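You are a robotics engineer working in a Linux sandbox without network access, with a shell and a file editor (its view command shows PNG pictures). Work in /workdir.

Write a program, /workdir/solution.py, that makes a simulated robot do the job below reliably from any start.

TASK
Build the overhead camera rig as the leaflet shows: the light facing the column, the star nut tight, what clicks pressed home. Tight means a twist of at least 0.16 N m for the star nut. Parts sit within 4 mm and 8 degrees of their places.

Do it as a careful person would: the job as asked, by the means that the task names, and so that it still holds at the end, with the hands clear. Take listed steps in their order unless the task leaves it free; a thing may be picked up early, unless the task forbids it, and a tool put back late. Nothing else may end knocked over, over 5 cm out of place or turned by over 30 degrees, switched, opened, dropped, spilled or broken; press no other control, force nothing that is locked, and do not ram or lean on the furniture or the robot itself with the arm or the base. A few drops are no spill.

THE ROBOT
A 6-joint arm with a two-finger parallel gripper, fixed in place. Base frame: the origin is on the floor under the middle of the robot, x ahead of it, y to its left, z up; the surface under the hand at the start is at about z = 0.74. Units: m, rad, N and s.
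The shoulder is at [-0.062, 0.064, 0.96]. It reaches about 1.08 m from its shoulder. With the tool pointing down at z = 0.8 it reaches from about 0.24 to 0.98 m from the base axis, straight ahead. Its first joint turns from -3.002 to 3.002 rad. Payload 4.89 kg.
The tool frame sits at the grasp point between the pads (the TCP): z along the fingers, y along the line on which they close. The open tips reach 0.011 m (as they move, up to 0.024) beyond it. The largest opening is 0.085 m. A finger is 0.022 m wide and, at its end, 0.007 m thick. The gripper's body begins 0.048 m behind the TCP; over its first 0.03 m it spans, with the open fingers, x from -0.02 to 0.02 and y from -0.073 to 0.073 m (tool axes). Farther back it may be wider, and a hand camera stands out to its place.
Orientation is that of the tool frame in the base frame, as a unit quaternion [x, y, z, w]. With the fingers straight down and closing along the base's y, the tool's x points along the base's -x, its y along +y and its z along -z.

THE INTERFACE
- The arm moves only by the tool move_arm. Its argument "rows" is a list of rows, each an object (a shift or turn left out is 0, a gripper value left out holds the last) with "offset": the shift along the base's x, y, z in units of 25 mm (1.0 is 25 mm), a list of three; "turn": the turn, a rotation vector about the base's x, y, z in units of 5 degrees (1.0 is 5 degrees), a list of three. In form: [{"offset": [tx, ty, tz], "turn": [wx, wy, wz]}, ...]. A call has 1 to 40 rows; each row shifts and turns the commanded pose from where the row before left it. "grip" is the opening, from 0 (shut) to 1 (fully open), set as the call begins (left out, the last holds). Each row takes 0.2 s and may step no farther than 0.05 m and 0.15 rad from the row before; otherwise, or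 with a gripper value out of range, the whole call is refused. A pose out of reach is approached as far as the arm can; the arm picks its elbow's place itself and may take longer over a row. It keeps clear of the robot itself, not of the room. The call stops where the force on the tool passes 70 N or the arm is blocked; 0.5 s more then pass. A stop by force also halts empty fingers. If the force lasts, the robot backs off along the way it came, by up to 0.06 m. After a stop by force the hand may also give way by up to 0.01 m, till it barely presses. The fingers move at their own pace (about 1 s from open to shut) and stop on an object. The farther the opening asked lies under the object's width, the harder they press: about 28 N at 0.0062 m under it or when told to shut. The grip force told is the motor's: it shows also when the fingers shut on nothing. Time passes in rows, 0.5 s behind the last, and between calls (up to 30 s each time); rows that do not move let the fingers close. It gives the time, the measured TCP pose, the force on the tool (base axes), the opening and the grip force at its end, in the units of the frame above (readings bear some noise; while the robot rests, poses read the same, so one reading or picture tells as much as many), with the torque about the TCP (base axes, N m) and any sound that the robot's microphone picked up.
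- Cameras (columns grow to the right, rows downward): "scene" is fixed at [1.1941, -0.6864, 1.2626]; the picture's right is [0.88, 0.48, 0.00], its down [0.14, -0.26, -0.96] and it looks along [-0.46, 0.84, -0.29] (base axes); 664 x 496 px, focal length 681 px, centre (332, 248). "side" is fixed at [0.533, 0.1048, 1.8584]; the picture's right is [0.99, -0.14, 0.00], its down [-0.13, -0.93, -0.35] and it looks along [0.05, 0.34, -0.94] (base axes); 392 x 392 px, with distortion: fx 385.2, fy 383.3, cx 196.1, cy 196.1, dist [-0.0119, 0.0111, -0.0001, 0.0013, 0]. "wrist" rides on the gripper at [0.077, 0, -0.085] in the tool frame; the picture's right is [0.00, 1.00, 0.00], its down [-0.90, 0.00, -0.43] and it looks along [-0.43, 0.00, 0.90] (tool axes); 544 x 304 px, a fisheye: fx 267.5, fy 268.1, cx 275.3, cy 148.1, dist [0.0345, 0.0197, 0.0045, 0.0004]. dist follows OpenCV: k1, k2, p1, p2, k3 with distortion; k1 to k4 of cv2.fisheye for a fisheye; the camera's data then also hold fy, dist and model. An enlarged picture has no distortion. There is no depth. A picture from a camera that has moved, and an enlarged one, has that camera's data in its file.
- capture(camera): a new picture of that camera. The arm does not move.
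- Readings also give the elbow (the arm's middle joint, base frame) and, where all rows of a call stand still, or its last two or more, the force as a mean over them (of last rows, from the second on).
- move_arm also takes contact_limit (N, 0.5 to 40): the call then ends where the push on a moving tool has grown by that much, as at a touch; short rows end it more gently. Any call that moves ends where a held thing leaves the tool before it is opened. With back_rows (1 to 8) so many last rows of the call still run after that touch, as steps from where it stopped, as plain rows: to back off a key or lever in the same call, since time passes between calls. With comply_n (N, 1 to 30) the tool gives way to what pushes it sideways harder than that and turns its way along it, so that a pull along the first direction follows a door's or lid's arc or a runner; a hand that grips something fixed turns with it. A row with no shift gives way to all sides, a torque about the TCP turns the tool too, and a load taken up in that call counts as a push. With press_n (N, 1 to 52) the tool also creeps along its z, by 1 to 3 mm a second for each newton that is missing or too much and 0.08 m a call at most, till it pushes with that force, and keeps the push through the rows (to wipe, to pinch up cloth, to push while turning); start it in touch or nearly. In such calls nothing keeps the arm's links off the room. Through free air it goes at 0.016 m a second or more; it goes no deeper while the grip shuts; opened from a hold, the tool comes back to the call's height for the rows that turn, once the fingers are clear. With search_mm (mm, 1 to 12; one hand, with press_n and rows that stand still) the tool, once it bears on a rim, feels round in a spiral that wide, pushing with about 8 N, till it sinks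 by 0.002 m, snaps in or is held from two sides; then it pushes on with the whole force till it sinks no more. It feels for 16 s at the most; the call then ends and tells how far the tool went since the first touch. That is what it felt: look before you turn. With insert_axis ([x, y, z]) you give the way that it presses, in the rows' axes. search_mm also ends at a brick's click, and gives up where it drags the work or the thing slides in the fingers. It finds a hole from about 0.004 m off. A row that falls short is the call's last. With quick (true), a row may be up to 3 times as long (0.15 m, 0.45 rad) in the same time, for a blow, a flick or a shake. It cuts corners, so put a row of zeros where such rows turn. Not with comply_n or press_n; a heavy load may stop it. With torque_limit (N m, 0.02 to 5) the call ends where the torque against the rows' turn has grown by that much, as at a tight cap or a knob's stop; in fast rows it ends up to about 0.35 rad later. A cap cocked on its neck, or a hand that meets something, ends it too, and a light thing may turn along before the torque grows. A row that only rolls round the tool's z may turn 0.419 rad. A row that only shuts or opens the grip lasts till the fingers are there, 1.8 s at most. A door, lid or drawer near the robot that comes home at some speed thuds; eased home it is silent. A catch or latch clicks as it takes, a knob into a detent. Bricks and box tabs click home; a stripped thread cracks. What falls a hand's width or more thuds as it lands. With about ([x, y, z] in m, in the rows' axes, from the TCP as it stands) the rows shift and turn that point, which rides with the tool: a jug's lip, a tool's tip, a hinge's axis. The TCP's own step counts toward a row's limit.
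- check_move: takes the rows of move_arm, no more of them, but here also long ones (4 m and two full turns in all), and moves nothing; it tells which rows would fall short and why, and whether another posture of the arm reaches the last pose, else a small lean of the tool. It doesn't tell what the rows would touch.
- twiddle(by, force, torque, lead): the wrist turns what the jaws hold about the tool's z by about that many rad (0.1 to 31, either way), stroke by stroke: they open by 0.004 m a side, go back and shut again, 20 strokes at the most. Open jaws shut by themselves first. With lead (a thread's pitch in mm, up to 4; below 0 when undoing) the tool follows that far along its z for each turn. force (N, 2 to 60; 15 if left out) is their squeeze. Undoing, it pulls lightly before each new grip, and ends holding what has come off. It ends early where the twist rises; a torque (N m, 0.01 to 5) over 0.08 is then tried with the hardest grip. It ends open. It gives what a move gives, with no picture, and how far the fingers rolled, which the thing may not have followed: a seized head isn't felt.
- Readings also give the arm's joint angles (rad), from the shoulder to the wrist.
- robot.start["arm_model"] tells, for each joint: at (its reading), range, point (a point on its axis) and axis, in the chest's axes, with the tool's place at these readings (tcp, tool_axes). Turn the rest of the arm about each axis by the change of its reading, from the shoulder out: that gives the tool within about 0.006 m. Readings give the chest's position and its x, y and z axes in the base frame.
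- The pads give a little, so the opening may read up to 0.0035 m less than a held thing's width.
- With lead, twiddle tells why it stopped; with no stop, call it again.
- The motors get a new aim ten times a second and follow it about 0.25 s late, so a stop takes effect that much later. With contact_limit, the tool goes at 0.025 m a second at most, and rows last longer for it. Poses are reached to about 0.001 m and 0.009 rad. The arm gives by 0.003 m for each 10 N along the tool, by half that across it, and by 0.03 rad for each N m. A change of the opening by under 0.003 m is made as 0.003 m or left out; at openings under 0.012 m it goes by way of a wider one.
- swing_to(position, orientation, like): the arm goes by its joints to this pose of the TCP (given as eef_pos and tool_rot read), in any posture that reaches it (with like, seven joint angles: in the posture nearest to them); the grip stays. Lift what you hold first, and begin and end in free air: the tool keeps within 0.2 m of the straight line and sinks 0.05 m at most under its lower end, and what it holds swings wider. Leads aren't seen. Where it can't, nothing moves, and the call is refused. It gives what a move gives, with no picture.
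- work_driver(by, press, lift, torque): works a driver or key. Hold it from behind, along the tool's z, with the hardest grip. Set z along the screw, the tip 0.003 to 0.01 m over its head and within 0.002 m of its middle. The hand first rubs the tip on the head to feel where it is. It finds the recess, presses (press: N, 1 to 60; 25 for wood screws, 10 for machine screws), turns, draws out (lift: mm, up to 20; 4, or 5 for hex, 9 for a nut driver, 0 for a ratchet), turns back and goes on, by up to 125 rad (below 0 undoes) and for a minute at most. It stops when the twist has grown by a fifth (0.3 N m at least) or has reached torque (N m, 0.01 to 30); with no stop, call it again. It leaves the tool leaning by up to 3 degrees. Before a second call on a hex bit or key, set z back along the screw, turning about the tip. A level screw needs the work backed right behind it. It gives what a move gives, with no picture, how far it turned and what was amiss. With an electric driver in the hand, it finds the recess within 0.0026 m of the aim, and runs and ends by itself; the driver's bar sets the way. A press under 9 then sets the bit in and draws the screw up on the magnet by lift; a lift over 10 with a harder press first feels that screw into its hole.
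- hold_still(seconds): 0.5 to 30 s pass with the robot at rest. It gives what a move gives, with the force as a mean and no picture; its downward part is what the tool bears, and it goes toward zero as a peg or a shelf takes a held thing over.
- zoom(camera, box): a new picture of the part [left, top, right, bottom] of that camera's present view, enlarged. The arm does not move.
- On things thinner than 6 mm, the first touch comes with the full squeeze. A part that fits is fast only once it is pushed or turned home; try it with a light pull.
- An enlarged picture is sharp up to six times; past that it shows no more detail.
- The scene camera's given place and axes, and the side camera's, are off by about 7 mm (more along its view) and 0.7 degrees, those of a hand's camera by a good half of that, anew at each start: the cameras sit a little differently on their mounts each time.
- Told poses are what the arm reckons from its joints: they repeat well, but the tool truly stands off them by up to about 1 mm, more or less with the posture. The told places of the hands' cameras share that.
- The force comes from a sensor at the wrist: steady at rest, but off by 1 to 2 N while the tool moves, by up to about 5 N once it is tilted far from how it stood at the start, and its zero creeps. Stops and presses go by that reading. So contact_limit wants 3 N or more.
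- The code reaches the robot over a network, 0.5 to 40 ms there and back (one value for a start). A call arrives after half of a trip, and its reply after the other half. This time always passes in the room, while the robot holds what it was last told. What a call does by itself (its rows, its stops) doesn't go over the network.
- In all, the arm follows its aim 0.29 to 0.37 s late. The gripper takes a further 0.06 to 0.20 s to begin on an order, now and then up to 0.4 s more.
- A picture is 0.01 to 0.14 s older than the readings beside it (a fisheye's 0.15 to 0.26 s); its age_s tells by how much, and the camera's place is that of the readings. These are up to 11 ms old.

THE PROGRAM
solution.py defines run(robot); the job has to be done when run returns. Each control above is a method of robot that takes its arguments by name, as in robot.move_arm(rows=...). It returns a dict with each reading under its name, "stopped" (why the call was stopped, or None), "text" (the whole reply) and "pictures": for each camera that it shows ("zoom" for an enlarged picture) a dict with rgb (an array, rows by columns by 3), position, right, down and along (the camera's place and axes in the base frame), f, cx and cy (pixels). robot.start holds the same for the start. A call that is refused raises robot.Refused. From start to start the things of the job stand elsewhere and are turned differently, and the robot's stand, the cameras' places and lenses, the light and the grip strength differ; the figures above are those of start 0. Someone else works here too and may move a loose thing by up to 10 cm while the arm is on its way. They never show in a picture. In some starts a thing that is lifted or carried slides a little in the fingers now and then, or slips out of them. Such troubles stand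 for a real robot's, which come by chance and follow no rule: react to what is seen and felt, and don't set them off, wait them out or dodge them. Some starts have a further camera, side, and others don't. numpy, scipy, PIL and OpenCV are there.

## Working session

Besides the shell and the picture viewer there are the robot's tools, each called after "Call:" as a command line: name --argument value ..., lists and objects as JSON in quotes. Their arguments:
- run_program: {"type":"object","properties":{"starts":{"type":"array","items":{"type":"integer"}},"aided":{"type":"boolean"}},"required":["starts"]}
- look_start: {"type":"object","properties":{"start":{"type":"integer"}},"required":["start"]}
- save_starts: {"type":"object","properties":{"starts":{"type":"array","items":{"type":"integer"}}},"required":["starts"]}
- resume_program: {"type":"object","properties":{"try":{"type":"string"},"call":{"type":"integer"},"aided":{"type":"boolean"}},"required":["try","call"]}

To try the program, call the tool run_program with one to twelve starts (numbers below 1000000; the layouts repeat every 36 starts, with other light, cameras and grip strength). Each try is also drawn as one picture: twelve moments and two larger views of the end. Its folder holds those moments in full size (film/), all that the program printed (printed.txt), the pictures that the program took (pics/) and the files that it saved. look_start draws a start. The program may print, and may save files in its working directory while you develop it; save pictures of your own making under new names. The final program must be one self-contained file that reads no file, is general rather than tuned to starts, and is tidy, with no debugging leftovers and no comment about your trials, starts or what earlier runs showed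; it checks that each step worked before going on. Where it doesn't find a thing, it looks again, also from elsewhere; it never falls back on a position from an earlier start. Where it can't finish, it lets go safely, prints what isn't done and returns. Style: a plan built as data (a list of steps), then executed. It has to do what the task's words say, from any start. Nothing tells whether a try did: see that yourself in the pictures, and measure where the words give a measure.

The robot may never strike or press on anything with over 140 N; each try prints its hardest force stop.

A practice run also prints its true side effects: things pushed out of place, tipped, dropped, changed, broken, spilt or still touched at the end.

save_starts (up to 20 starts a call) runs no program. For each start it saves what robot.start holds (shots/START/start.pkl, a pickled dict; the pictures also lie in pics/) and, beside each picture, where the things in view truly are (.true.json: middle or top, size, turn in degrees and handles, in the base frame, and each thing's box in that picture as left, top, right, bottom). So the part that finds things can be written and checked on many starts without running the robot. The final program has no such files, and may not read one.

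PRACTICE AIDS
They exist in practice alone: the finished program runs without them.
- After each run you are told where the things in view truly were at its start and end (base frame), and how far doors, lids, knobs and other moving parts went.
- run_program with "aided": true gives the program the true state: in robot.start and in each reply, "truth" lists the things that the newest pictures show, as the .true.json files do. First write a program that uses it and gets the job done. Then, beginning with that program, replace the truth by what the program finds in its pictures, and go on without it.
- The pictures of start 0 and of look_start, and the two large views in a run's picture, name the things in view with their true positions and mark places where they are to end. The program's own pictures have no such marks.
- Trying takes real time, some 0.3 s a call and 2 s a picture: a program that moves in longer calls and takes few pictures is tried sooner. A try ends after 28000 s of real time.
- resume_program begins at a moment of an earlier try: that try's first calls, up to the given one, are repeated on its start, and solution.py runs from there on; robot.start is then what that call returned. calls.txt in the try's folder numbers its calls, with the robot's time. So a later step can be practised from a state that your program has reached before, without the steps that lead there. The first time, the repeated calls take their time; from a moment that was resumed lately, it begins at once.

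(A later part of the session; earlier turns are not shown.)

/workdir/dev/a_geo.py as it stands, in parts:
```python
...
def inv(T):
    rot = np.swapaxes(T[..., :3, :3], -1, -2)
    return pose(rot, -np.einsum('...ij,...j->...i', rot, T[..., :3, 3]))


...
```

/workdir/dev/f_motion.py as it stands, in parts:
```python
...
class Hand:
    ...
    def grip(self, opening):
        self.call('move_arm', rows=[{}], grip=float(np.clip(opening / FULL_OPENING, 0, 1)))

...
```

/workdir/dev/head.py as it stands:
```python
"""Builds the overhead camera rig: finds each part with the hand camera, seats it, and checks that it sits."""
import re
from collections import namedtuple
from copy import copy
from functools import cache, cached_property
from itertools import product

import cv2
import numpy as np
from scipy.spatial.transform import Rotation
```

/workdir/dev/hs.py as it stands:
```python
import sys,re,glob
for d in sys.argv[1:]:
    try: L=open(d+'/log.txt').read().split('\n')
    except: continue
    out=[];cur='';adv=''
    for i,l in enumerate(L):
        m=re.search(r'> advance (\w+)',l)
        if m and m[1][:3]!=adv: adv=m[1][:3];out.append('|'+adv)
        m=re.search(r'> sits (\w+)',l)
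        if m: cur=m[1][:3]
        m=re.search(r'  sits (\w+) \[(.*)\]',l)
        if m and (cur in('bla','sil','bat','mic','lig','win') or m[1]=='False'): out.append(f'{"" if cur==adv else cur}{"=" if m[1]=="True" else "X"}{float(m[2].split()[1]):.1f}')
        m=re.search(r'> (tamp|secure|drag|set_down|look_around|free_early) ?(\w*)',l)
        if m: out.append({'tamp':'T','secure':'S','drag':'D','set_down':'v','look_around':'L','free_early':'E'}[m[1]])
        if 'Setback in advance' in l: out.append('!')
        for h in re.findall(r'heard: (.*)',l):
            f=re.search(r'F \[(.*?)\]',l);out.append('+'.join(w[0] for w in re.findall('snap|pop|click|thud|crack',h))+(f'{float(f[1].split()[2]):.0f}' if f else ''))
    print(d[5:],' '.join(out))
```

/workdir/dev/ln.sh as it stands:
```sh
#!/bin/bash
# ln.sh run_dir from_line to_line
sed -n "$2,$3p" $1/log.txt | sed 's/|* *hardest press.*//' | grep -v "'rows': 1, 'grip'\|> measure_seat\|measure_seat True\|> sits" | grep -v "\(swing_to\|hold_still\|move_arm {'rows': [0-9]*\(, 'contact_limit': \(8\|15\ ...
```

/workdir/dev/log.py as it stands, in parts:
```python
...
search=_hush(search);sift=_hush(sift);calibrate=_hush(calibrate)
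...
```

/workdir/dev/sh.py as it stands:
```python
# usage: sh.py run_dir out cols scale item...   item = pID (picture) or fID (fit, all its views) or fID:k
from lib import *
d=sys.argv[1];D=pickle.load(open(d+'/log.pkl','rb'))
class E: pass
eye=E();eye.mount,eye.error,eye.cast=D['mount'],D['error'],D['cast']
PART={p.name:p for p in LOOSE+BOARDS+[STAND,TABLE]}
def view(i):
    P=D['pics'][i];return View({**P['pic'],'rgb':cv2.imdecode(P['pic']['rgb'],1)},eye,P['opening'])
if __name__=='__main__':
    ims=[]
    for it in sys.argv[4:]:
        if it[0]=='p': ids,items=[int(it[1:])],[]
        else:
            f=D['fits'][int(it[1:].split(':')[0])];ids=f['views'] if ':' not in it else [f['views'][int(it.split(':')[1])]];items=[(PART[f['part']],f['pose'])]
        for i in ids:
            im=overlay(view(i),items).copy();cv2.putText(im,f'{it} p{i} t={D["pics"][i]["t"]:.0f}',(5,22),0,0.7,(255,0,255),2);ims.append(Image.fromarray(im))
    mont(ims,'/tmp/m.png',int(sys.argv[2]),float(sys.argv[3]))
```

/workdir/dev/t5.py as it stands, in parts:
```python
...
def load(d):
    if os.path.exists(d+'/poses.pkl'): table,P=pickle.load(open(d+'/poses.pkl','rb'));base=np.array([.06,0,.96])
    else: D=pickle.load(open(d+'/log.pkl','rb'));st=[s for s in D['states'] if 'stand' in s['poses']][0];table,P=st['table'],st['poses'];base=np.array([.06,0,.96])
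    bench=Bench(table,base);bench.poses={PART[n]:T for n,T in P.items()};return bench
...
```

Call:
run_program --starts '[40,51,53,54,55,73,84,80]'

```text
start 40: the program ran to its end; ended at 1391 s after 724 calls; force stops 0; side effects: none; picture: runs/047_start40/film.png
truly, at the start (base frame, m): slate stand middle [0.635, 0.394, 0.762], turned -48.0 degrees; red boom middle [0.359, 0.518, 0.775], turned -46.0 degrees; counterweight middle [0.364, 0.674, 0.762], turned 142.0 degrees; small camera middle [0.905, 0.255, 0.771], turned 138.0 degrees; black column middle [0.441, 0.664, 0.806], turned -46.0 degrees; silver column middle [0.51, 0.592, 0.798], turned -46.0 degrees; star nut middle [0.427, 0.563, 0.758], turned -177.0 degrees; battery pack middle [0.656, 0.091, 0.756], turned -173.0 degrees; microphone middle [0.493, 0.328, 0.751], turned 71.0 degrees; foam windscreen middle [0.798, 0.048, 0.768], turned 19.0 degrees; video light middle [0.833, 0.128, 0.758], turned 125.0 degrees; camera board middle [0.796, 0.14, 0.748], turned -45.0 degrees
truly, at the end (base frame, m): slate stand middle [0.609, 0.368, 0.762], turned -62.0 degrees; red boom middle [0.58, 0.422, 0.945], turned -62.0 degrees; counterweight middle [0.534, 0.51, 0.948], turned 117.0 degrees; small camera middle [0.619, 0.346, 0.937], turned 118.0 degrees; black column middle [0.564, 0.452, 0.816], turned -62.0 degrees; silver column middle [0.564, 0.452, 0.904], turned -62.0 degrees; star nut middle [0.564, 0.452, 0.949], turned -174.0 degrees; battery pack middle [0.62, 0.345, 0.974], turned -62.0 degrees; microphone middle [0.591, 0.4, 0.961], turned -163.0 degrees; foam windscreen middle [0.591, 0.4, 0.992], turned 59.0 degrees; video light middle [0.702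, 0.312, 0.802], turned -62.0 degrees; camera board middle [0.796, 0.14, 0.748], turned -45.0 degrees; leaflet middle [0.699, 0.467, 1.05], turned -45.0 degrees
cpu 139

start 51: the program ran to its end; ended at 1326 s after 741 calls; force stops 0; side effects: none; picture: runs/047_start51/film.png
truly, at the start (base frame, m): slate stand middle [0.59, 0.499, 0.762], turned -39.0 degrees; red boom middle [0.268, 0.695, 0.775], turned -67.0 degrees; counterweight middle [0.411, 0.464, 0.754], turned -154.0 degrees; small camera middle [0.658, 0.331, 0.768], turned 51.0 degrees; black column middle [0.381, 0.783, 0.806], turned -44.0 degrees; silver column middle [0.453, 0.714, 0.798], turned -44.0 degrees; star nut middle [0.468, 0.399, 0.75], turned 113.0 degrees; battery pack middle [0.761, 0.101, 0.759], turned 24.0 degrees; microphone middle [0.526, 0.346, 0.751], turned 77.0 degrees; foam windscreen middle [0.825, 0.385, 0.76], turned 26.0 degrees; video light middle [0.964, 0.226, 0.753], turned -28.0 degrees; leaflet middle [0.664, 0.573, 1.05], turned -45.0 degrees; camera board middle [0.758, 0.222, 0.748], turned -43.0 degrees
truly, at the end (base frame, m): slate stand middle [0.58, 0.455, 0.762], turned -57.0 degrees; red boom middle [0.547, 0.506, 0.945], turned -57.0 degrees; counterweight middle [0.494, 0.589, 0.948], turned -155.0 degrees; small camera middle [0.593, 0.434, 0.937], turned 121.0 degrees; black column middle [0.528, 0.535, 0.816], turned -57.0 degrees; silver column middle [0.528, 0.535, 0.904], turned -57.0 degrees; star nut middle [0.528, 0.535, 0.949], turned 70.0 degrees; battery pack middle [0.594, 0.433, 0.974], turned 121.0 degrees; microphone middle [0.56, 0.486, 0.961], turned -102.0 degrees; foam windscreen middle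 [0.56, 0.485, 0.992], turned 42.0 degrees; video light middle [0.678, 0.406, 0.802], turned -57.0 degrees; camera board middle [0.758, 0.222, 0.748], turned -43.0 degrees; lemon oil bottle middle [0.909, -0.128, 0.806], turned -45.0 degrees; chilli oil bottle middle [0.969, -0.068, 0.806], turned -45.0 degrees; dome nut middle [0.849, -0.188, 0.758], turned -45.0 degrees
cpu 127

start 53: the program ran to its end; ended at 1501 s after 791 calls; force stops 0; side effects: none; picture: runs/047_start53/film.png
truly, at the start (base frame, m): slate stand middle [0.318, -0.482, 0.762], turned 99.0 degrees; red boom middle [0.484, -0.176, 0.775], turned -116.0 degrees; counterweight middle [0.688, -0.323, 0.754], turned 29.0 degrees; small camera middle [0.17, -0.839, 0.771], turned -61.0 degrees; black column middle [0.627, -0.276, 0.806], turned -138.0 degrees; silver column middle [0.553, -0.344, 0.798], turned -138.0 degrees; star nut middle [0.581, -0.238, 0.758], turned 146.0 degrees; battery pack middle [0.083, -0.648, 0.759], turned 12.0 degrees; microphone middle [0.153, -0.783, 0.759], turned -3.0 degrees; foam windscreen middle [0.004, -0.688, 0.768], turned -80.0 degrees; video light middle [0.084, -0.859, 0.758], turned -76.0 degrees; camera board middle [0.105, -0.69, 0.748], turned -135.0 degrees; leaflet middle [0.432, -0.593, 1.05], turned -135.0 degrees
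truly, at the end (base frame, m): slate stand middle [0.3, -0.459, 0.762], turned 99.0 degrees; red boom middle [0.309, -0.519, 0.945], turned 99.0 degrees; counterweight middle [0.325, -0.617, 0.948], turned -15.0 degrees; small camera middle [0.296, -0.434, 0.937], turned -82.0 degrees; black column middle [0.315, -0.552, 0.816], turned -171.0 degrees; silver column middle [0.315, -0.552, 0.904], turned -171.0 degrees; star nut middle [0.315, -0.552, 0.949], turned -134.0 degrees; battery pack middle [0.296, -0.433, 0.974], turned 98.0 degrees; microphone middle [0.306, -0.495, 0.961], turned -58.0 degrees; foam windscreen middle [0.306, -0.494, 0.992], turned -66.0 degrees; video light middle [0.23, -0.374, 0.801], turned 99.0 degrees; leaflet middle [0.432, -0.593, 1.05], turned -135.0 degrees; camera board middle [0.105, -0.69, 0.748], turned -135.0 degrees
setback: the light has left the fingers
cpu 154

start 54: the program ran to its end; ended at 1313 s after 696 calls; force stops 0; side effects: none; picture: runs/047_start54/film.png
truly, at the start (base frame, m): slate stand middle [0.566, 0.517, 0.762], turned 25.0 degrees; red boom middle [0.272, 0.656, 0.775], turned -42.0 degrees; counterweight middle [0.382, 0.888, 0.759], turned -159.0 degrees; small camera middle [0.896, 0.142, 0.762], turned 37.0 degrees; black column middle [0.39, 0.801, 0.806], turned -45.0 degrees; silver column middle [0.46, 0.73, 0.798], turned -45.0 degrees; star nut middle [0.367, 0.73, 0.758], turned -30.0 degrees; battery pack middle [0.748, 0.404, 0.759], turned -175.0 degrees; microphone middle [0.922, 0.306, 0.759], turned 54.0 degrees; foam windscreen middle [0.925, 0.208, 0.76], turned 39.0 degrees; video light middle [0.82, 0.371, 0.79], turned 27.0 degrees
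truly, at the end (base frame, m): slate stand middle [0.571, 0.449, 0.762], turned 45.0 degrees; red boom middle [0.527, 0.407, 0.945], turned 47.0 degrees; counterweight middle [0.459, 0.335, 0.948], turned 166.0 degrees; small camera middle [0.586, 0.469, 0.937], turned -134.0 degrees; black column middle [0.504, 0.382, 0.816], turned -44.0 degrees; silver column middle [0.504, 0.382, 0.904], turned -134.0 degrees; star nut middle [0.504, 0.382, 0.949], turned -65.0 degrees; battery pack middle [0.587, 0.47, 0.975], turned -134.0 degrees; microphone middle [0.544, 0.425, 0.961], turned -48.0 degrees; foam windscreen middle [0.544, 0.425, 0.992], turned 77.0 degrees; video light middle [0.599, 0.556, 0.801], turned 45.0 degrees; camera board middle [0.784, 0.298, 0.748], turned -50.0 degrees; lemon oil bottle middle [0.944, -0.093, 0.806], turned -45.0 degrees; chilli oil bottle middle [1.004, -0.033, 0.806], turned -45.0 degrees; dome nut middle [0.884, -0.153, 0.758], turned -45.0 degrees
cpu 137

start 55: the program ran to its end; ended at 1192 s after 619 calls; force stops 0; side effects: none; picture: runs/047_start55/film.png
truly, at the start (base frame, m): slate stand middle [0.587, 0.417, 0.762], turned -42.0 degrees; red boom middle [0.201, 0.637, 0.775], turned -79.0 degrees; counterweight middle [0.398, 0.535, 0.762], turned 55.0 degrees; small camera middle [0.756, 0.037, 0.779], turned 8.0 degrees; black column middle [0.357, 0.693, 0.806], turned -45.0 degrees; silver column middle [0.428, 0.622, 0.798], turned -45.0 degrees; star nut middle [0.471, 0.333, 0.75], turned -130.0 degrees; battery pack middle [0.658, 0.117, 0.759], turned -173.0 degrees; microphone middle [0.883, 0.139, 0.759], turned -66.0 degrees; foam windscreen middle [0.738, 0.243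, 0.768], turned -85.0 degrees; video light middle [0.92, 0.228, 0.752], turned 39.0 degrees; leaflet middle [0.664, 0.503, 1.05], turned -45.0 degrees; camera board middle [0.766, 0.164, 0.748], turned -51.0 degrees
truly, at the end (base frame, m): slate stand middle [0.578, 0.383, 0.762], turned -56.0 degrees; red boom middle [0.544, 0.433, 0.945], turned -55.0 degrees; counterweight middle [0.487, 0.514, 0.948], turned 56.0 degrees; small camera middle [0.593, 0.364, 0.937], turned -55.0 degrees; black column middle [0.524, 0.461, 0.816], turned -54.0 degrees; silver column middle [0.524, 0.461, 0.904], turned -54.0 degrees; star nut middle [0.524, 0.461, 0.949], turned -107.0 degrees; battery pack middle [0.594, 0.363, 0.975], turned 125.0 degrees; microphone middle [0.558, 0.414, 0.961], turned -169.0 degrees; foam windscreen middle [0.558, 0.413, 0.992], turned -64.0 degrees; video light middle [0.677, 0.335, 0.801], turned -56.0 degrees; leaflet middle [0.664, 0.503, 1.05], turned -45.0 degrees; column board middle [0.336, 0.601, 0.748], turned -45.0 degrees
cpu 126

start 73: the program ran to its end; ended at 1526 s after 802 calls; force stops 0; side effects: none; picture: runs/047_start73/film.png
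truly, at the start (base frame, m): slate stand middle [0.686, 0.507, 0.762], turned -50.0 degrees; red boom middle [0.523, 0.852, 0.771], turned -50.0 degrees; counterweight middle [0.406, 0.599, 0.762], turned 92.0 degrees; small camera middle [0.938, 0.429, 0.762], turned -48.0 degrees; black column middle [0.449, 0.799, 0.806], turned -35.0 degrees; silver column middle [0.53, 0.741, 0.798], turned -35.0 degrees; star nut middle [0.605, 0.391, 0.75], turned -150.0 degrees; battery pack middle [0.886, 0.308, 0.759], turned 51.0 degrees; microphone middle [0.777, 0.182, 0.755], turned -135.0 degrees; foam windscreen middle [0.763, 0.293, 0.768], turned 59.0 degrees; video light middle [0.956, 0.227, 0.758], turned -29.0 degrees
truly, at the end (base frame, m): slate stand middle [0.675, 0.5, 0.762], turned -54.0 degrees; red boom middle [0.64, 0.549, 0.945], turned -54.0 degrees; counterweight middle [0.582, 0.629, 0.948], turned 55.0 degrees; small camera middle [0.69, 0.48, 0.937], turned -54.0 degrees; black column middle [0.62, 0.577, 0.816], turned -53.0 degrees; silver column middle [0.62, 0.577, 0.904], turned -53.0 degrees; star nut middle [0.62, 0.577, 0.949], turned -106.0 degrees; battery pack middle [0.691, 0.479, 0.975], turned 126.0 degrees; microphone middle [0.654, 0.53, 0.961], turned -148.0 degrees; foam windscreen middle [0.655, 0.529, 0.992], turned 74.0 degrees; video light middle [0.775, 0.455, 0.801], turned -55.0 degrees; leaflet middle [0.77, 0.609, 1.05], turned -45.0 degrees
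setback: there is no way to take the camera
setback: the light did not find its way in
cpu 144

start 84: the program ran to its end; ended at 1346 s after 716 calls; force stops 0; side effects: none; picture: runs/047_start84/film.png
truly, at the start (base frame, m): slate stand middle [0.351, -0.512, 0.762], turned -130.0 degrees; red boom middle [0.476, -0.205, 0.775], turned -135.0 degrees; counterweight middle [0.693, -0.308, 0.754], turned -3.0 degrees; small camera middle [0.122, -0.618, 0.779], turned 87.0 degrees; black column middle [0.624, -0.283, 0.806], turned -135.0 degrees; silver column middle [0.554, -0.354, 0.798], turned -135.0 degrees; star nut middle [0.633, -0.394, 0.75], turned 59.0 degrees; battery pack middle [0.016, -0.669, 0.759], turned 26.0 degrees; microphone middle [0.139, -0.835, 0.759], turned 67.0 degrees; foam windscreen middle [0.025, -0.81, 0.768], turned 148.0 degrees; video light middle [0.107, -0.772, 0.758], turned 158.0 degrees; column board middle [0.533, -0.262, 0.748], turned -135.0 degrees; leaflet middle [0.432, -0.593, 1.05], turned -135.0 degrees; gas cartridge middle [0.618, 0.184, 0.774], turned -135.0 degrees
truly, at the end (base frame, m): slate stand middle [0.32, -0.502, 0.762], turned -143.0 degrees; red boom middle [0.369, -0.467, 0.945], turned -142.0 degrees; counterweight middle [0.447, -0.406, 0.948], turned -42.0 degrees; small camera middle [0.301, -0.519, 0.937], turned 37.0 degrees; black column middle [0.396, -0.446, 0.816], turned -142.0 degrees; silver column middle [0.396, -0.446, 0.904], turned -142.0 degrees; star nut middle [0.396, -0.446, 0.949], turned -14.0 degrees; battery pack middle [0.301, -0.52, 0.974], turned 37.0 degrees; microphone middle [0.35, -0.481, 0.961], turned 90.0 degrees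; foam windscreen middle [0.349, -0.482, 0.992], turned -176.0 degrees; video light middle [0.277, -0.603, 0.801], turned -143.0 degrees; leaflet middle [0.432, -0.593, 1.05], turned -135.0 degrees; camera board middle [0.097, -0.735, 0.748], turned -136.0 degrees
cpu 152

start 80: the program ran to its end; ended at 4756 s after 2298 calls; force stops 0; side effects: rig battery on the floor; picture: runs/047_start80/film.png
truly, at the start (base frame, m): slate stand middle [0.431, 0.426, 0.762], turned 140.0 degrees; red boom middle [0.236, 0.645, 0.775], turned -46.0 degrees; counterweight middle [0.217, 0.818, 0.759], turned -45.0 degrees; small camera middle [0.748, 0.338, 0.779], turned 104.0 degrees; black column middle [0.318, 0.791, 0.806], turned -46.0 degrees; silver column middle [0.387, 0.719, 0.798], turned -46.0 degrees; star nut middle [0.47, 0.587, 0.75], turned 85.0 degrees; battery pack middle [0.62, 0.449, 0.751], turned -58.0 degrees; microphone middle [0.701, 0.269, 0.759], turned 68.0 degrees; foam windscreen middle [0.647, 0.257, 0.768], turned -51.0 degrees; video light middle [0.815, 0.248, 0.758], turned 75.0 degrees; camera board middle [0.682, 0.251, 0.748], turned -50.0 degrees; leaflet middle [0.593, 0.573, 1.05], turned -45.0 degrees
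truly, at the end (base frame, m): slate stand middle [0.431, 0.426, 0.762], turned 139.0 degrees; red boom middle [0.477, 0.386, 0.945], turned 141.0 degrees; counterweight middle [0.554, 0.323, 0.946], turned -10.0 degrees; small camera middle [0.411, 0.44, 0.94], turned 141.0 degrees; black column middle [0.504, 0.364, 0.816], turned -129.0 degrees; silver column middle [0.504, 0.364, 0.904], turned -129.0 degrees; star nut middle [0.503, 0.364, 0.949], turned 27.0 degrees; battery pack middle [0.194, -0.258, 0.011], turned -46.0 degrees; microphone middle [0.701, 0.269, 0.759], turned 108.0 degrees; foam windscreen middle [0.647, 0.257, 0.768], turned -51.0 degrees; video light middle [0.815, 0.248, 0.758], turned 81.0 degrees; camera board middle [0.682, 0.251, 0.748], turned -50.0 degrees; lemon oil bottle middle [0.838, -0.128, 0.806], turned -45.0 degrees; chilli oil bottle middle [0.898, -0.068, 0.806], turned -45.0 degrees; dome nut middle [0.778, -0.188, 0.758], turned -45.0 degrees
setback: the battery has left the fingers
setback: the battery is not to be found
setback: the battery is not to be found
setback: the battery is not to be found
setback: the battery is not to be found
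setback: the battery is not to be found
setback: the battery is not to be found
setback: the battery is not to be found
setback: the battery is not to be found
setback: the battery is not to be found
setback: the battery is not to be found
not done: battery, microphone, windscreen, light
cpu 825
```

```bash
cd /workdir; python3 dev/hs.py runs/047_*
```

```text
047_start40 |bla s16 =0.8 |sil s16 =0.6 |boo |sta p1 s1 p1 S s21 p-2 T s15 |cou |cam |bat s24 =0.4 |mic s17 =1.1 |win T s9 =0.8 |lig v s8 =2.1 bat=1.2 win=-0.1
047_start51 |bla v v s20 =1.0 |sil s20 =0.3 |boo |sta p1 s1 p1 S s17 p1 S s19 |cou |cam |bat =0.5 T s27 =0.6 |mic s16 =0.9 |win T s10 =-0.3 |lig s9 =1.9 bat=0.4 win=-0.3
047_start53 |bla s20 =0.9 |sil s14 =0.3 |boo |sta p1 s0 p0 S s12 p0 S s14 |cou |cam |bat s19 =0.5 |mic s14 =0.9 |win T s10 =0.5 |lig v v ! L v s16 =0.8 bat=0.5 win=-0.1
047_start54 |bla s16 =0.5 |sil s14 =0.0 |boo |sta p0 s0 p0 S s17 |cou |cam |bat s19 =0.5 |mic s17 =0.8 |win L T s6 =-0.4 |lig v s1 =1.1 bat=0.6 win=0.6
047_start55 |bla s18 =1.3 |sil s17 =0.4 |boo |sta p0 s0 p-0 S s18 |cou |cam |bat s23 =0.3 |mic s16 =1.5 |win T s4 =0.2 |lig s6 =0.8 bat=0.2 win=0.4
047_start73 |bla E D s17 =0.8 |sil s20 =0.2 |boo v |sta p-0 s0 p0 S s13 |cou |cam D ! v |bat s18 =0.5 |mic s22 =0.8 |win T s9 =0.2 |lig ! v s16 =0.5 bat=0.1 win=-0.5
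047_start80 |bla E v E v s17 =1.3 |sil s15 =0.1 |boo |sta p0 s0 p0 S s20 |cou |cam |bat t-1 ! L L L L L L ! L L L L L ! L L L L L L ! L L L L L ! L L L L L ! L L L L L L ! L L L L L ! L L L L L ! L L L L L L ! L L L L L !
047_start84 |bla s16 =1.1 |sil s18 =0.1 |boo |sta v p0 s0 p0 s0 p0 S s12 |cou |cam L |bat =1.6 T s27 =0.7 |mic s16 =1.2 |win T s-0 =0.2 |lig s9 =1.2 bat=0.4 win=-0.1
```

```bash
cd /workdir; n=$(grep -n "> advance battery" runs/047_start80/log.txt | head -1 | cut -d: -f1); sed -n "$((n-22)),$((n+45))p" runs/047_start80/log.txt | sed 's/|* *hardest press.*//' | sed "s/move_arm //; s/  */ /g; s/\[ /[/g; s/'//g; s/ M \[[^]]*\]//" | cut -c1-190; cat runs/047_start80/calls.txt | awk 'NR>=478 && NR<=500' | cut -c1-200 | head -5
```

```text
 866.6 #420 {rows: 5, contact_limit: 8} [416.6 435.4 1027.9] F [-0.6 0.1 -2.1] w 0.044 25.7 
 870.0 #422 {rows: 5, contact_limit: 8} [415.7 437.5 1012.1] F [-0.2 0.1 -1.5] w 0.044 25.3 
 871.0 fit 77 camera [74] q=0.68 n=135 moved [-0. 0. 0.] [-0. -0. -0.] at [412.66 440.38 977.98] tilt 1.6
 871.0 load 1.4 N moved [-0.4 -0.17 0.08] [-0.04 0.1 -0.04]
 871.0 fit 78 boom [74] q=0.56 n=131 moved [0.63 -0.92 -0.6 ] [-0.03 0.06 0.11] at [478.74 384.73 946.67] tilt 1.7
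 872.4 #425 {rows: 1} [416.6 436.6 1005.3] F [-0.1 0.5 -1.4] w 0.044 25.7 
 873.3 #426 {rows: 1} [416.3 435.6 1005.7] F [-0.4 0.4 -1.6] w 0.044 25.9 
 873.3 > lower camera #426
 876.2 #427 {rows: 11, contact_limit: 4} [416.3 436.2 994.6] F [-0.3 0.3 -1.3] w 0.044 26.2 
 878.8 #428 {rows: 10, contact_limit: 4} [416. 436.1 976.5] F [-0.7 0.6 -1.1] w 0.044 25.7 
 878.8 height -1.2 0 0
 878.8 > press camera #428
 878.8 height -0.0 0 0
 880.1 #429 {rows: 1, grip: 0.682} [416. 436.1 976.5] F [-0.1 0.6 0. ] w 0.0583 0.1 
 881.6 #430 {rows: 4} [424.9 428.5 1016.4] F [-0.6 0.5 -0.9] w 0.0583 0.1 
 882.9 #431 {rows: 1, grip: 1.0} [424.8 428.6 1016.4] F [-0.5 0.7 -0.7] w 0.0853 0.1 
 890.9 > sits camera #437
 890.9 fit 79 boom [75, 76] q=0.43 n=178 moved [0. 0. -0.] [-0. 0. -0.] at [478.25 385.25 945.38] tilt 0.3
 890.9 follow boom True [-0.5 0.52 -1.3 ]
 890.9 fit 80 camera [75, 76] q=0.73 n=371 moved [0.84 -0.32 0.42] [-0.05 -0.26 0.22] at [412.83 439.79 940.34] tilt 0.1
 890.9 sits True [1.04 0.43 0.27 0.22]
 890.9 = state 7 call 437
 890.9 > advance battery #437
 890.9 > measure_seat battery #437
 899.9 follow boom True [-0.63 -0.02 -0.56]
 899.9 fit 81 camera [77, 78] q=0.49 n=364 moved [-0. -0. -0.] [0. -0. 0.] at [412.49 438.85 940.02] tilt 0.2
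 899.9 follow camera True [-0.34 -0.95 -0.32]
 899.9 measure_seat True
 899.9 > locate battery #443
 916.6 fit 82 battery [79, 80] q=0.84 n=266 moved [-0.57 1.43 0.27] [-0.41 -0.03 -0.35] at [544.33 270.85 769.06] tilt 89.6
 916.6 fit 83 battery [79, 80] q=0.80 n=267 moved [0.31 0.22 -0.39] [0.23 0.02 0.04] at [544.33 270.88 769.11] tilt 89.7
 916.6 transfer battery 4.62 w 0.03 z [-0.71 0. -0.71] at [15.07 0. 29.07] stop None
 916.6 > take battery #452
 920.7 #453 {rows: 1, grip: 0.518} [553.3 242. 823.8] F [-0.6 0.7 -0.5] w 0.0443 0.1 
 926.6 fit 84 battery [79, 80, 81] q=0.82 n=427 moved [-0.01 0.19 -0.17] [0.02 0.04 0.02] at [544.33 271.07 768.94] tilt 89.7
 926.6 fit 85 battery [81] q=0.80 n=160 moved [0.03 -0.02 0.24] [0.03 0.18 0.08] at [544.36 271.04 769.18] tilt 89.9
 927.6 #458 {rows: 1} [571.2 243.7 805. ] F [0.1 1.2 -0.4] w 0.0443 0.1 
 929.9 #459 {rows: 8, contact_limit: 6} [556.4 258.2 784.4] F [-0.2 0.9 -0.2] w 0.0443 0.1 
 931.1 #460 {rows: 1, grip: 0.0} [556.4 258.1 784.5] F [-0.4 0.9 0.3] w 0.03 25.3 
 933.0 #461 {rows: 6, contact_limit: 15} [556.9 258.2 810. ] F [-0.8 0.7 -1.2] w 0.03 25.6 
 934.0 fit 86 battery [82] q=0.80 n=92 moved [-0. 0. -0.] [-0. -0. -0.] at [544.86 272.35 777.71] tilt 89.9
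 934.0 load 1.3 N moved [-10.92 0.78 12.39] [-0.92 0.33 1.5 ]
 934.0 > line_up battery #463
 935.9 #464 {rows: 3, contact_limit: 8} [558.7 257.7 824.5] F [-0.7 0.9 -1.3] w 0.03 25.2 
 938.4 #465 {rows: 9} [505.3 235.5 899.2] F [-0.8 1.3 -0.8] w 0.0 20.7 stopped in row 8: the held thing left the tool heard: thud
 938.4 ! Setback in line_up the battery has left the fingers
 938.4 ! Setback in advance the battery has left the fingers
 938.4 = state 8 call 465
 939.5 > look_around #466
 944.6 #468 {rows: 1, grip: 1.0} [593.6 149.9 1100.1] F [-0.1 0.5 0. ] w 0.0853 0.1 
 978.7 fit 87 stand [83, 84, 85, 86, 87, 88, 89] q=0.54 n=986 moved [-0.21 -0.19 -0.09] [-0.15 -0.09 -0.03] at [432.57 425.77 762.27] tilt 0.1
 978.7 > identify #489
 978.7 fit 88 battery [83, 84, 85, 86, 87, 88, 89] q=0.00 n=192 moved [1.11 0.94 1.09] [2.78 3.02 -1.9 ] at [413.19 440.23 978.7 ] tilt 4.0
 978.7 fit 89 microphone [83, 84, 85, 86, 87, 88, 89] q=0.03 n=264 moved [-0.81 -1.61 0.39] [1. -0.23 0.05] at [458.81 398.82 962.26] tilt 0.4
 978.7 fit 90 light [83, 84, 85, 86, 87, 88, 89] q=0.19 n=367 moved [0.07 4.81 -3.93] [-2.82 -3.42 0.03] at [324.73 450.87 796.74] tilt 4.5
 978.7 poses {stan: [433, 426, 762], colu: [296, 699, 748], came: [412, 439, 940], blac: [505, 365, 817], silv: [504, 364, 904], boom: [477, 385, 945], star: [503, 365, 949], coun: [554, 322
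1007.4 fit 91 boom [90, 91, 92] q=0.46 n=391 moved [-0. -0. -0.] [-0. -0. 0.] at [477.19 385.91 945.23] tilt 0.3
1007.4 follow boom True [0.08 0.43 0.33]
1007.4 > identify #498
1007.4 fit 92 battery [90, 91, 92] q=0.00 n=427 moved [0.31 -0.02 2.44] [0.49 -2.86 -0.02] at [412.11 439.08 980.7 ] tilt 3.2
1007.4 poses {stan: [433, 426, 762], colu: [296, 699, 748], came: [412, 439, 941], blac: [505, 365, 817], silv: [504, 364, 904], boom: [477, 386, 945], star: [503, 365, 949], coun: [554, 322
1007.4 > advance battery #498
1007.4 > measure_seat battery #498
1017.3 follow boom True [-0.02 -0.1 0.08]
1017.3 fit 93 camera [93, 94] q=0.48 n=400 moved [-0. 0. 0.] [-0. -0. -0.] at [410.81 439.94 940.3 ] tilt 1.0
1017.3 follow camera True [-1.11 0.58 -0.21]
1017.3 measure_seat True
1017.3 > locate battery #504
478 963.5 s move_arm
479 964.5 s hold_still
480 964.6 s zoom
481 967.1 s move_arm
482 968.1 s hold_still
```

View /workdir/runs/047_start80/film.png

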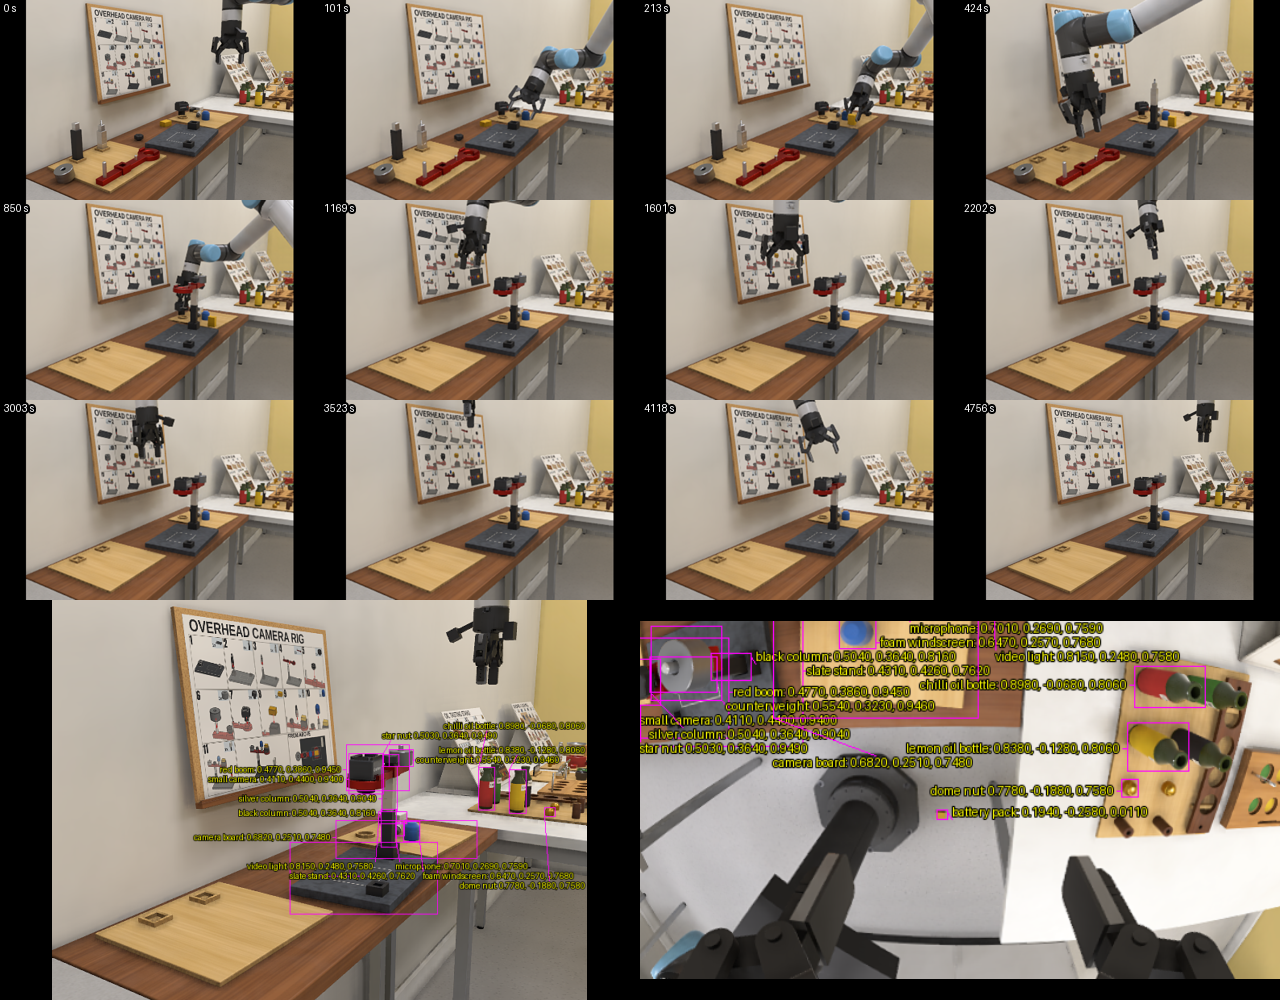

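```bash
cd /workdir; cat > dev/sl.py <<'E'
import sys,re,pickle,numpy as np
for d in sys.argv[1:]:
    try: L=open(d+'/log.txt').read().split('\n');D=pickle.load(open(d+'/log.pkl','rb'))
    except: continue
    Ti=np.linalg.inv(D['table']);part='';moves=[];t0=0
    for l in L:
        m=re.search(r'> take (.*?) #',l)
        if m: part=m.group(1);moves=[];told=False
        if "'grip': 0.0}" in l or "'grip': 0.365" in l: t0=float(l.split()[0])
        m=re.search(r'load (\S+) N moved \[(.*?)\] \[(.*?)\]',l)
        if m:
            a=np.array([float(x) for x in m.group(2).split()]);r=[float(x) for x in m.group(3).split()]
            moves.append(a.round().astype(int).tolist())
            if np.linalg.norm(a)>5.5: print(d[5:],part,'slide',len(moves),moves[-1],round(r[1]),f't+{float(l.split()[0])-t0:.0f}')
        if 'left the tool' in l and part!='windscreen' and not told:
            p=np.array([float(x) for x in re.search(r'\} \[(.*?)\]',l).group(1).split()])/1000
            print(d[5:],part,'LEFT',moves,f't+{float(l.split()[0])-t0:.0f}',((Ti@np.r_[p,1])[:3]*1000).round());told=True
E
python3 dev/sl.py runs/03[3-8]_* runs/045_* runs/047_*; python3 dev/sh.py runs/047_start80 2 0.8 f85 f86
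```

```text
033_start1 camera LEFT [[0, 0, 0]] t+6 [-291. -224.  254.]
033_start1 windscreen slide 1 [4, 1, -4] -10 t+5
033_start1 windscreen slide 2 [-14, 0, 9] -41 t+11
033_start12 windscreen slide 1 [-7, 1, 5] -12 t+5
033_start12 windscreen slide 2 [5, 0, -5] -5 t+12
033_start12 windscreen slide 1 [-6, -1, 9] -33 t+5
033_start16 star nut LEFT [[0, 0, -1]] t+6 [-309.  -85.   91.]
033_start16 camera slide 2 [0, 0, 7] 0 t+9
033_start16 battery LEFT [] t+2 [  75. -268.   57.]
033_start7 windscreen slide 1 [-10, 0, 5] -50 t+5
033_start7 windscreen slide 1 [-3, 0, 6] 9 t+5
034_start1 black column LEFT [[1, -1, -1]] t+8 [-127. -129.  197.]
034_start1 boom LEFT [[0, -1, -1], [-1, -1, 0]] t+14 [-367. -203.   56.]
034_start1 counterweight LEFT [[0, 0, 0]] t+5 [-225. -248.  151.]
034_start12 black column LEFT [[-1, 0, 0]] t+6 [-226. -202.  160.]
034_start12 light LEFT [[1, -1, 0]] t+28 [-356. -152.  145.]
034_start16 black column LEFT [[0, -1, 0]] t+8 [ -97. -114.  147.]
034_start16 black column LEFT [[0, -1, 0]] t+7 [ -60. -117.  119.]
034_start16 silver column slide 1 [5, 1, 11] -1 t+3
035_start10 counterweight slide 1 [0, 0, 14] 0 t+3
035_start2 windscreen slide 6 [-9, 0, -1] -5 t+39
035_start6 counterweight slide 1 [0, 0, 6] 0 t+3
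035_start9 light LEFT [[0, 1, 0]] t+6 [ 424. -165.   87.]
036_start11 counterweight LEFT [[0, 0, 0]] t+6 [-239. -139.  197.]
036_start12 camera LEFT [[1, 0, 0]] t+6 [ 146. -199.  210.]
036_start12 windscreen slide 3 [3, 0, -6] -6 t+23
036_start12 light slide 1 [-2, 0, -22] 4 t+3
036_start12 light slide 2 [2, 0, 23] -3 t+10
036_start17 windscreen slide 3 [4, 0, -7] 1 t+22
037_start15 silver column LEFT [[0, 1, 0]] t+5 [-185. -112.  204.]
037_start15 silver column slide 1 [4, 1, 9] -1 t+3
037_start15 counterweight LEFT [[0, -1, 0]] t+8 [-125. -192.  308.]
037_start15 camera slide 2 [-1, 0, 6] 1 t+13
037_start15 light LEFT [[0, 1, 0]] t+6 [ 346. -126.  117.]
038_start37 light slide 1 [-10, 0, 10] -8 t+3
038_start42 silver column slide 1 [2, -1, 14] 1 t+3
038_start44 battery slide 2 [12, 0, 15] 11 t+11
038_start44 battery slide 3 [-13, -1, 12] -13 t+16
038_start44 battery slide 2 [-12, 1, 28] 2 t+13
038_start44 battery slide 2 [-3, 0, 11] 1 t+13
038_start44 battery slide 2 [6, 0, -8] -3 t+11
038_start50 black column LEFT [[0, 0, 0]] t+6 [-245. -170.  183.]
038_start50 star nut LEFT [[0, 0, 0]] t+8 [-129. -238.  322.]
045_start38 battery LEFT [[-1, 0, 0]] t+6 [ 107. -134.  241.]
045_start39 boom slide 2 [2, 0, 5] -7 t+10
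045_start46 battery LEFT [[-1, 0, 2]] t+8 [ 274. -118.  186.]
045_start46 microphone LEFT [] t+2 [ 255. -242.   65.]
045_start50 light LEFT [] t+2 [ 261. -223.   58.]
047_start53 light LEFT [[-1, 0, 1]] t+9 [-343. -220.  118.]
047_start73 light slide 1 [-6, 0, -19] 7 t+3
047_start73 light slide 2 [14, -2, 14] -2 t+13
047_start80 battery slide 1 [-11, 1, 12] 0 t+3
047_start80 battery LEFT [[-11, 1, 12]] t+7 [ 176. -302.  159.]
```

View /tmp/m.png

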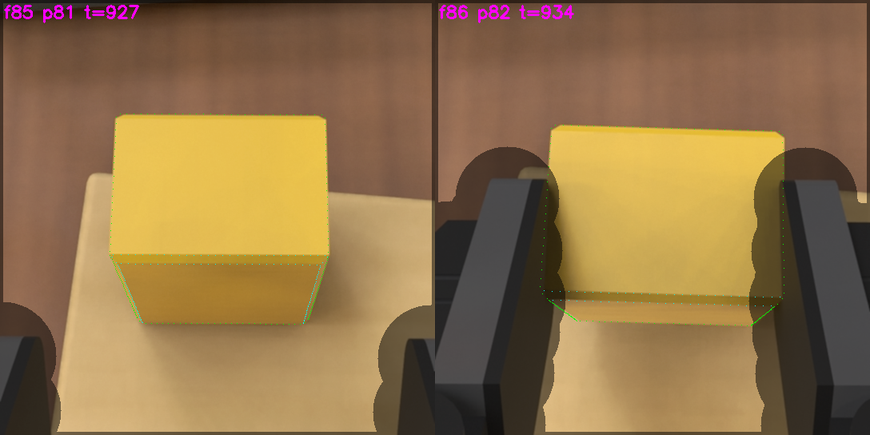

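```bash
cd /workdir; cat dev/t5.py; wc -l dev/all1 dev/all2; n=$(grep -n "> take light" runs/047_start73/log.txt | head -1 | cut -d: -f1); W=150 dev/ln.sh runs/047_start73 $((n-1)) $((n+26))
```

```text
from lib import *
class H(Hand):
    def __init__(s): s.arm=Arm(pickle.load(open('shots/0/start.pkl','rb')));s.q=np.array([.7,.3,1.6,1.8,1.57,0]);s.rng=np.random.default_rng(0);s.barred=[];s.load=None;s.width=.085
PART={p.name:p for p in LOOSE+BOARDS+[STAND]}
def load(d):
    if os.path.exists(d+'/poses.pkl'): table,P=pickle.load(open(d+'/poses.pkl','rb'));base=np.array([.06,0,.96])
    else: D=pickle.load(open(d+'/log.pkl','rb'));st=[s for s in D['states'] if 'stand' in s['poses']][0];table,P=st['table'],st['poses'];base=np.array([.06,0,.96])
    bench=Bench(table,base);bench.poses={PART[n]:T for n,T in P.items()};return bench
class Sim(Builder):
    def __init__(s,bench):
        s.hand=H();s.bench=bench;s.out=[];s.setbacks=0;s.chances=dict.fromkeys(LOOSE,3)
    def xy(s,T): return (inv(s.bench.table)@T)[:2,3].round(3)/MM
    def set_aside(s,part,keep_out=Solids()):
        tr=plan_transfer(s.hand,s.bench,part,True,keep_out)
        if tr.cost==np.inf: return False
        s.bench.poses[part]=tr.stopover;s.out.append(f'ASIDE({part.name[:3]} {tr.cost:.1f} {s.xy(tr.stopover)})');return True
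    def drag(s,part):
        try: tool,sh=plan_drag(s.hand,s.bench,part);s.out.append(f'DRAG({part.name[:3]} {(s.bench.table[:3,:3].T@sh/MM)[:2].round()} lean{np.degrees(angle_between(tool[:3,2],-Z)):.0f})');s.bench.poses[part]=shifted(s.bench.poses[part],sh);return True
        except TypeError: s.out.append(f'NODRAG({part.name[:3]})')
if __name__=='__main__':
  for d in sys.argv[1:]:
    bench=load(d);table=bench.table;S=Sim(bench);h=S.hand;out=S.out
    t=time.time();out.append(d[14:]);ya=lambda T:np.degrees(np.arctan2(*(inv(table)@T)[1::-1,0])).round()
    out.append(f'{S.xy(bench.poses[STAND])}{ya(bench.poses[STAND])} awk {awkwardness(h,bench,bench.poses[STAND],(),np.inf):.1f}')
    for k in range(4):
        r=plan_shift(h,bench,0,())
        if not r: break
        sock='col' if holds_of(STAND).poses[r.costs.argmin(),0,3]<0 else 'lig'
        for p in r.blockers: S.set_aside(p,r.swept)
        bench.move(STAND,r.way[-1]);out.append(f'PULL {sock} {S.xy(r.way[-1])}{ya(r.way[-1])} awk {awkwardness(h,bench,bench.poses[STAND],(),np.inf):.1f} {time.time()-t:.0f}s')
    if os.environ.get('ONLY'): print(' '.join(out),f'{time.time()-t:.0f}s',flush=True);continue
    for step in PLAN:
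        S.think_ahead()
        out.append(step.part.name[:3])
        for k in range(4):
            tr=plan_transfer(h,bench,step.part);out.append(f'{tr.cost:.1f}')
            if tr.cost==np.inf: S.clear_for(step.part);continue
            if tr.stopover is None: break
            bench.poses[step.part]=tr.stopover;out.append('>')
        bench.poses[step.part]=bench.seat(step);bench.rig.append(step.part)
    print(' '.join(out),f'{time.time()-t:.0f}s',flush=True)
  1 dev/all1
  1 dev/all2
  2 total
1329.2 transfer light 3.73 w 0.056 z [-0.71 0 -0.71] at [12.5 0 77.5] stop None
1329.2 > take light #694
1340.6 fit 130 light [123,124,125] q=0.74 n=475 moved [-0.08 -0.46 -0.65] [0.03 0 -0.01] at [952.21 224.44 757.81] tilt 89.7
1340.6 fit 131 light [125] q=0.39 n=95 moved [-0.34 0.15 0.02] [-0.06 -0.06 -0.09] at [951.87 224.6 757.83] tilt 89.8
1348.4 fit 132 light [126] q=0.59 n=46 moved [-0 -0 -0.] [-0 -0 0.] at [944.19 228.22 799.95] tilt 82.2
1348.4 load 1.8 N moved [-5.92 -0.26 -18.59] [0.12 7.43 -0.42]
1348.4 > line_up light #705
1358.9 fit 133 light [127] q=0.77 n=64 moved [-0 -0 -0.] [0 -0 -0.] at [762.2 470.32 826.32] tilt 2.2
1358.9 load -3.8 N moved [13.57 -1.66 14.44] [-1.24 -1.84 -0.61]
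1365.3 fit 134 light [128] q=0.75 n=65 moved [-0 -0 0.] [-0 0 -0.] at [774.43 455.95 826.99] tilt 0.1
1365.3 load 1.5 N moved [0.25 -0.09 -0.23] [0.03 -0.02 0.04]
1365.3 fit 135 stand [128] q=0.59 n=91 moved [0.28 0.01 0.77] [0.06 -0.08 -0.] at [674.93 500.37 763.24] tilt 0.0
1367.5 > lower light #718
1369 #719 {16,cl: 4} [784.3 446.1 854.2] F [-0.8 0.5 2.5] w 0.0559 40.8 STOP5 
1370.5 #720 {16,cl: 5} [783.6 446.5 854.2] F [-0.8 1 1.2] w 0.0559 40.5 STOP5 
1383 #721 {4,press_n: 9.0,search_mm: 4} [779.4 450.6 845.] F [1.3 -0.2 -3.9] w 0.0559 40.2 stopped in row 4: it sank and bears again,or is held from t
1384.5 #722 {4,press_n: 1.0} [779.3 450.7 845.4] F [-0.2 -0.5 3.1] w 0.0559 40.7 
1386.2 #723 {8,cl: 6} [779.4 450.5 844.7] F [0.9 0.3 0.4] w 0.0559 40.1 STOP6 
```

```bash
cd /workdir; ls dev runs | head -120; wc -l dev/[a-j]_*.py dev/head.py
```

```text
dev:
a_geo.py
all1
all2
b_arm.py
bias.py
c_shape.py
d_parts.py
e_vision.py
ed.py
f_motion.py
fd2.py
fd3.py
fitdims.py
g_bench.py
h_plan.py
head.py
hs.py
i_eyes.py
j_job.py
k0.py
lg.sh
lib.py
ln.sh
log.py
mk.sh
off.py
old_job.txt
ortho.py
q.py
rl.py
rs.py
run_survey.py
sh.py
sl.py
t1.py
t2.py
t3.py
t4.py
t5.py
top.py
v1.py
v2.py
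ws.py
x1.py
x2.py
xbase.py
xh.py

runs:
002_start0
003_start6
004_start0
005_start4
006_start4
007_start18
007_start4
009_start0
009_start12
010_start1
010_start13
010_start14
010_start15
010_start16
010_start17
010_start18
010_start2
010_start3
010_start48
010_start5
010_start7
011_start0
011_start2
011_start4
012_start0
012_start4
013_start0
013_start4
014_start0
015_start0
016_start4
016_start5
016_start7
017_start0
017_start2
017_start4
018_start4
019_start4
020_start4
021_start4
022_start2
023_start4
024_start0
024_start2
024_start4
025_start0
026_start0
027_start0
027_start1
027_start12
027_start2
027_start3
027_start5
027_start6
027_start7
028_start0
029_start7
030_start7
031_start1
032_start12
033_start0
033_start1
033_start12
033_start16
033_start3
033_start7
034_start0
034_start1
034_start12
034_start16
    84 dev/a_geo.py
    99 dev/b_arm.py
   169 dev/c_shape.py
   192 dev/d_parts.py
   356 dev/e_vision.py
   299 dev/f_motion.py
   202 dev/g_bench.py
   186 dev/h_plan.py
   252 dev/i_eyes.py
   543 dev/j_job.py
    12 dev/head.py
  2394 total
```

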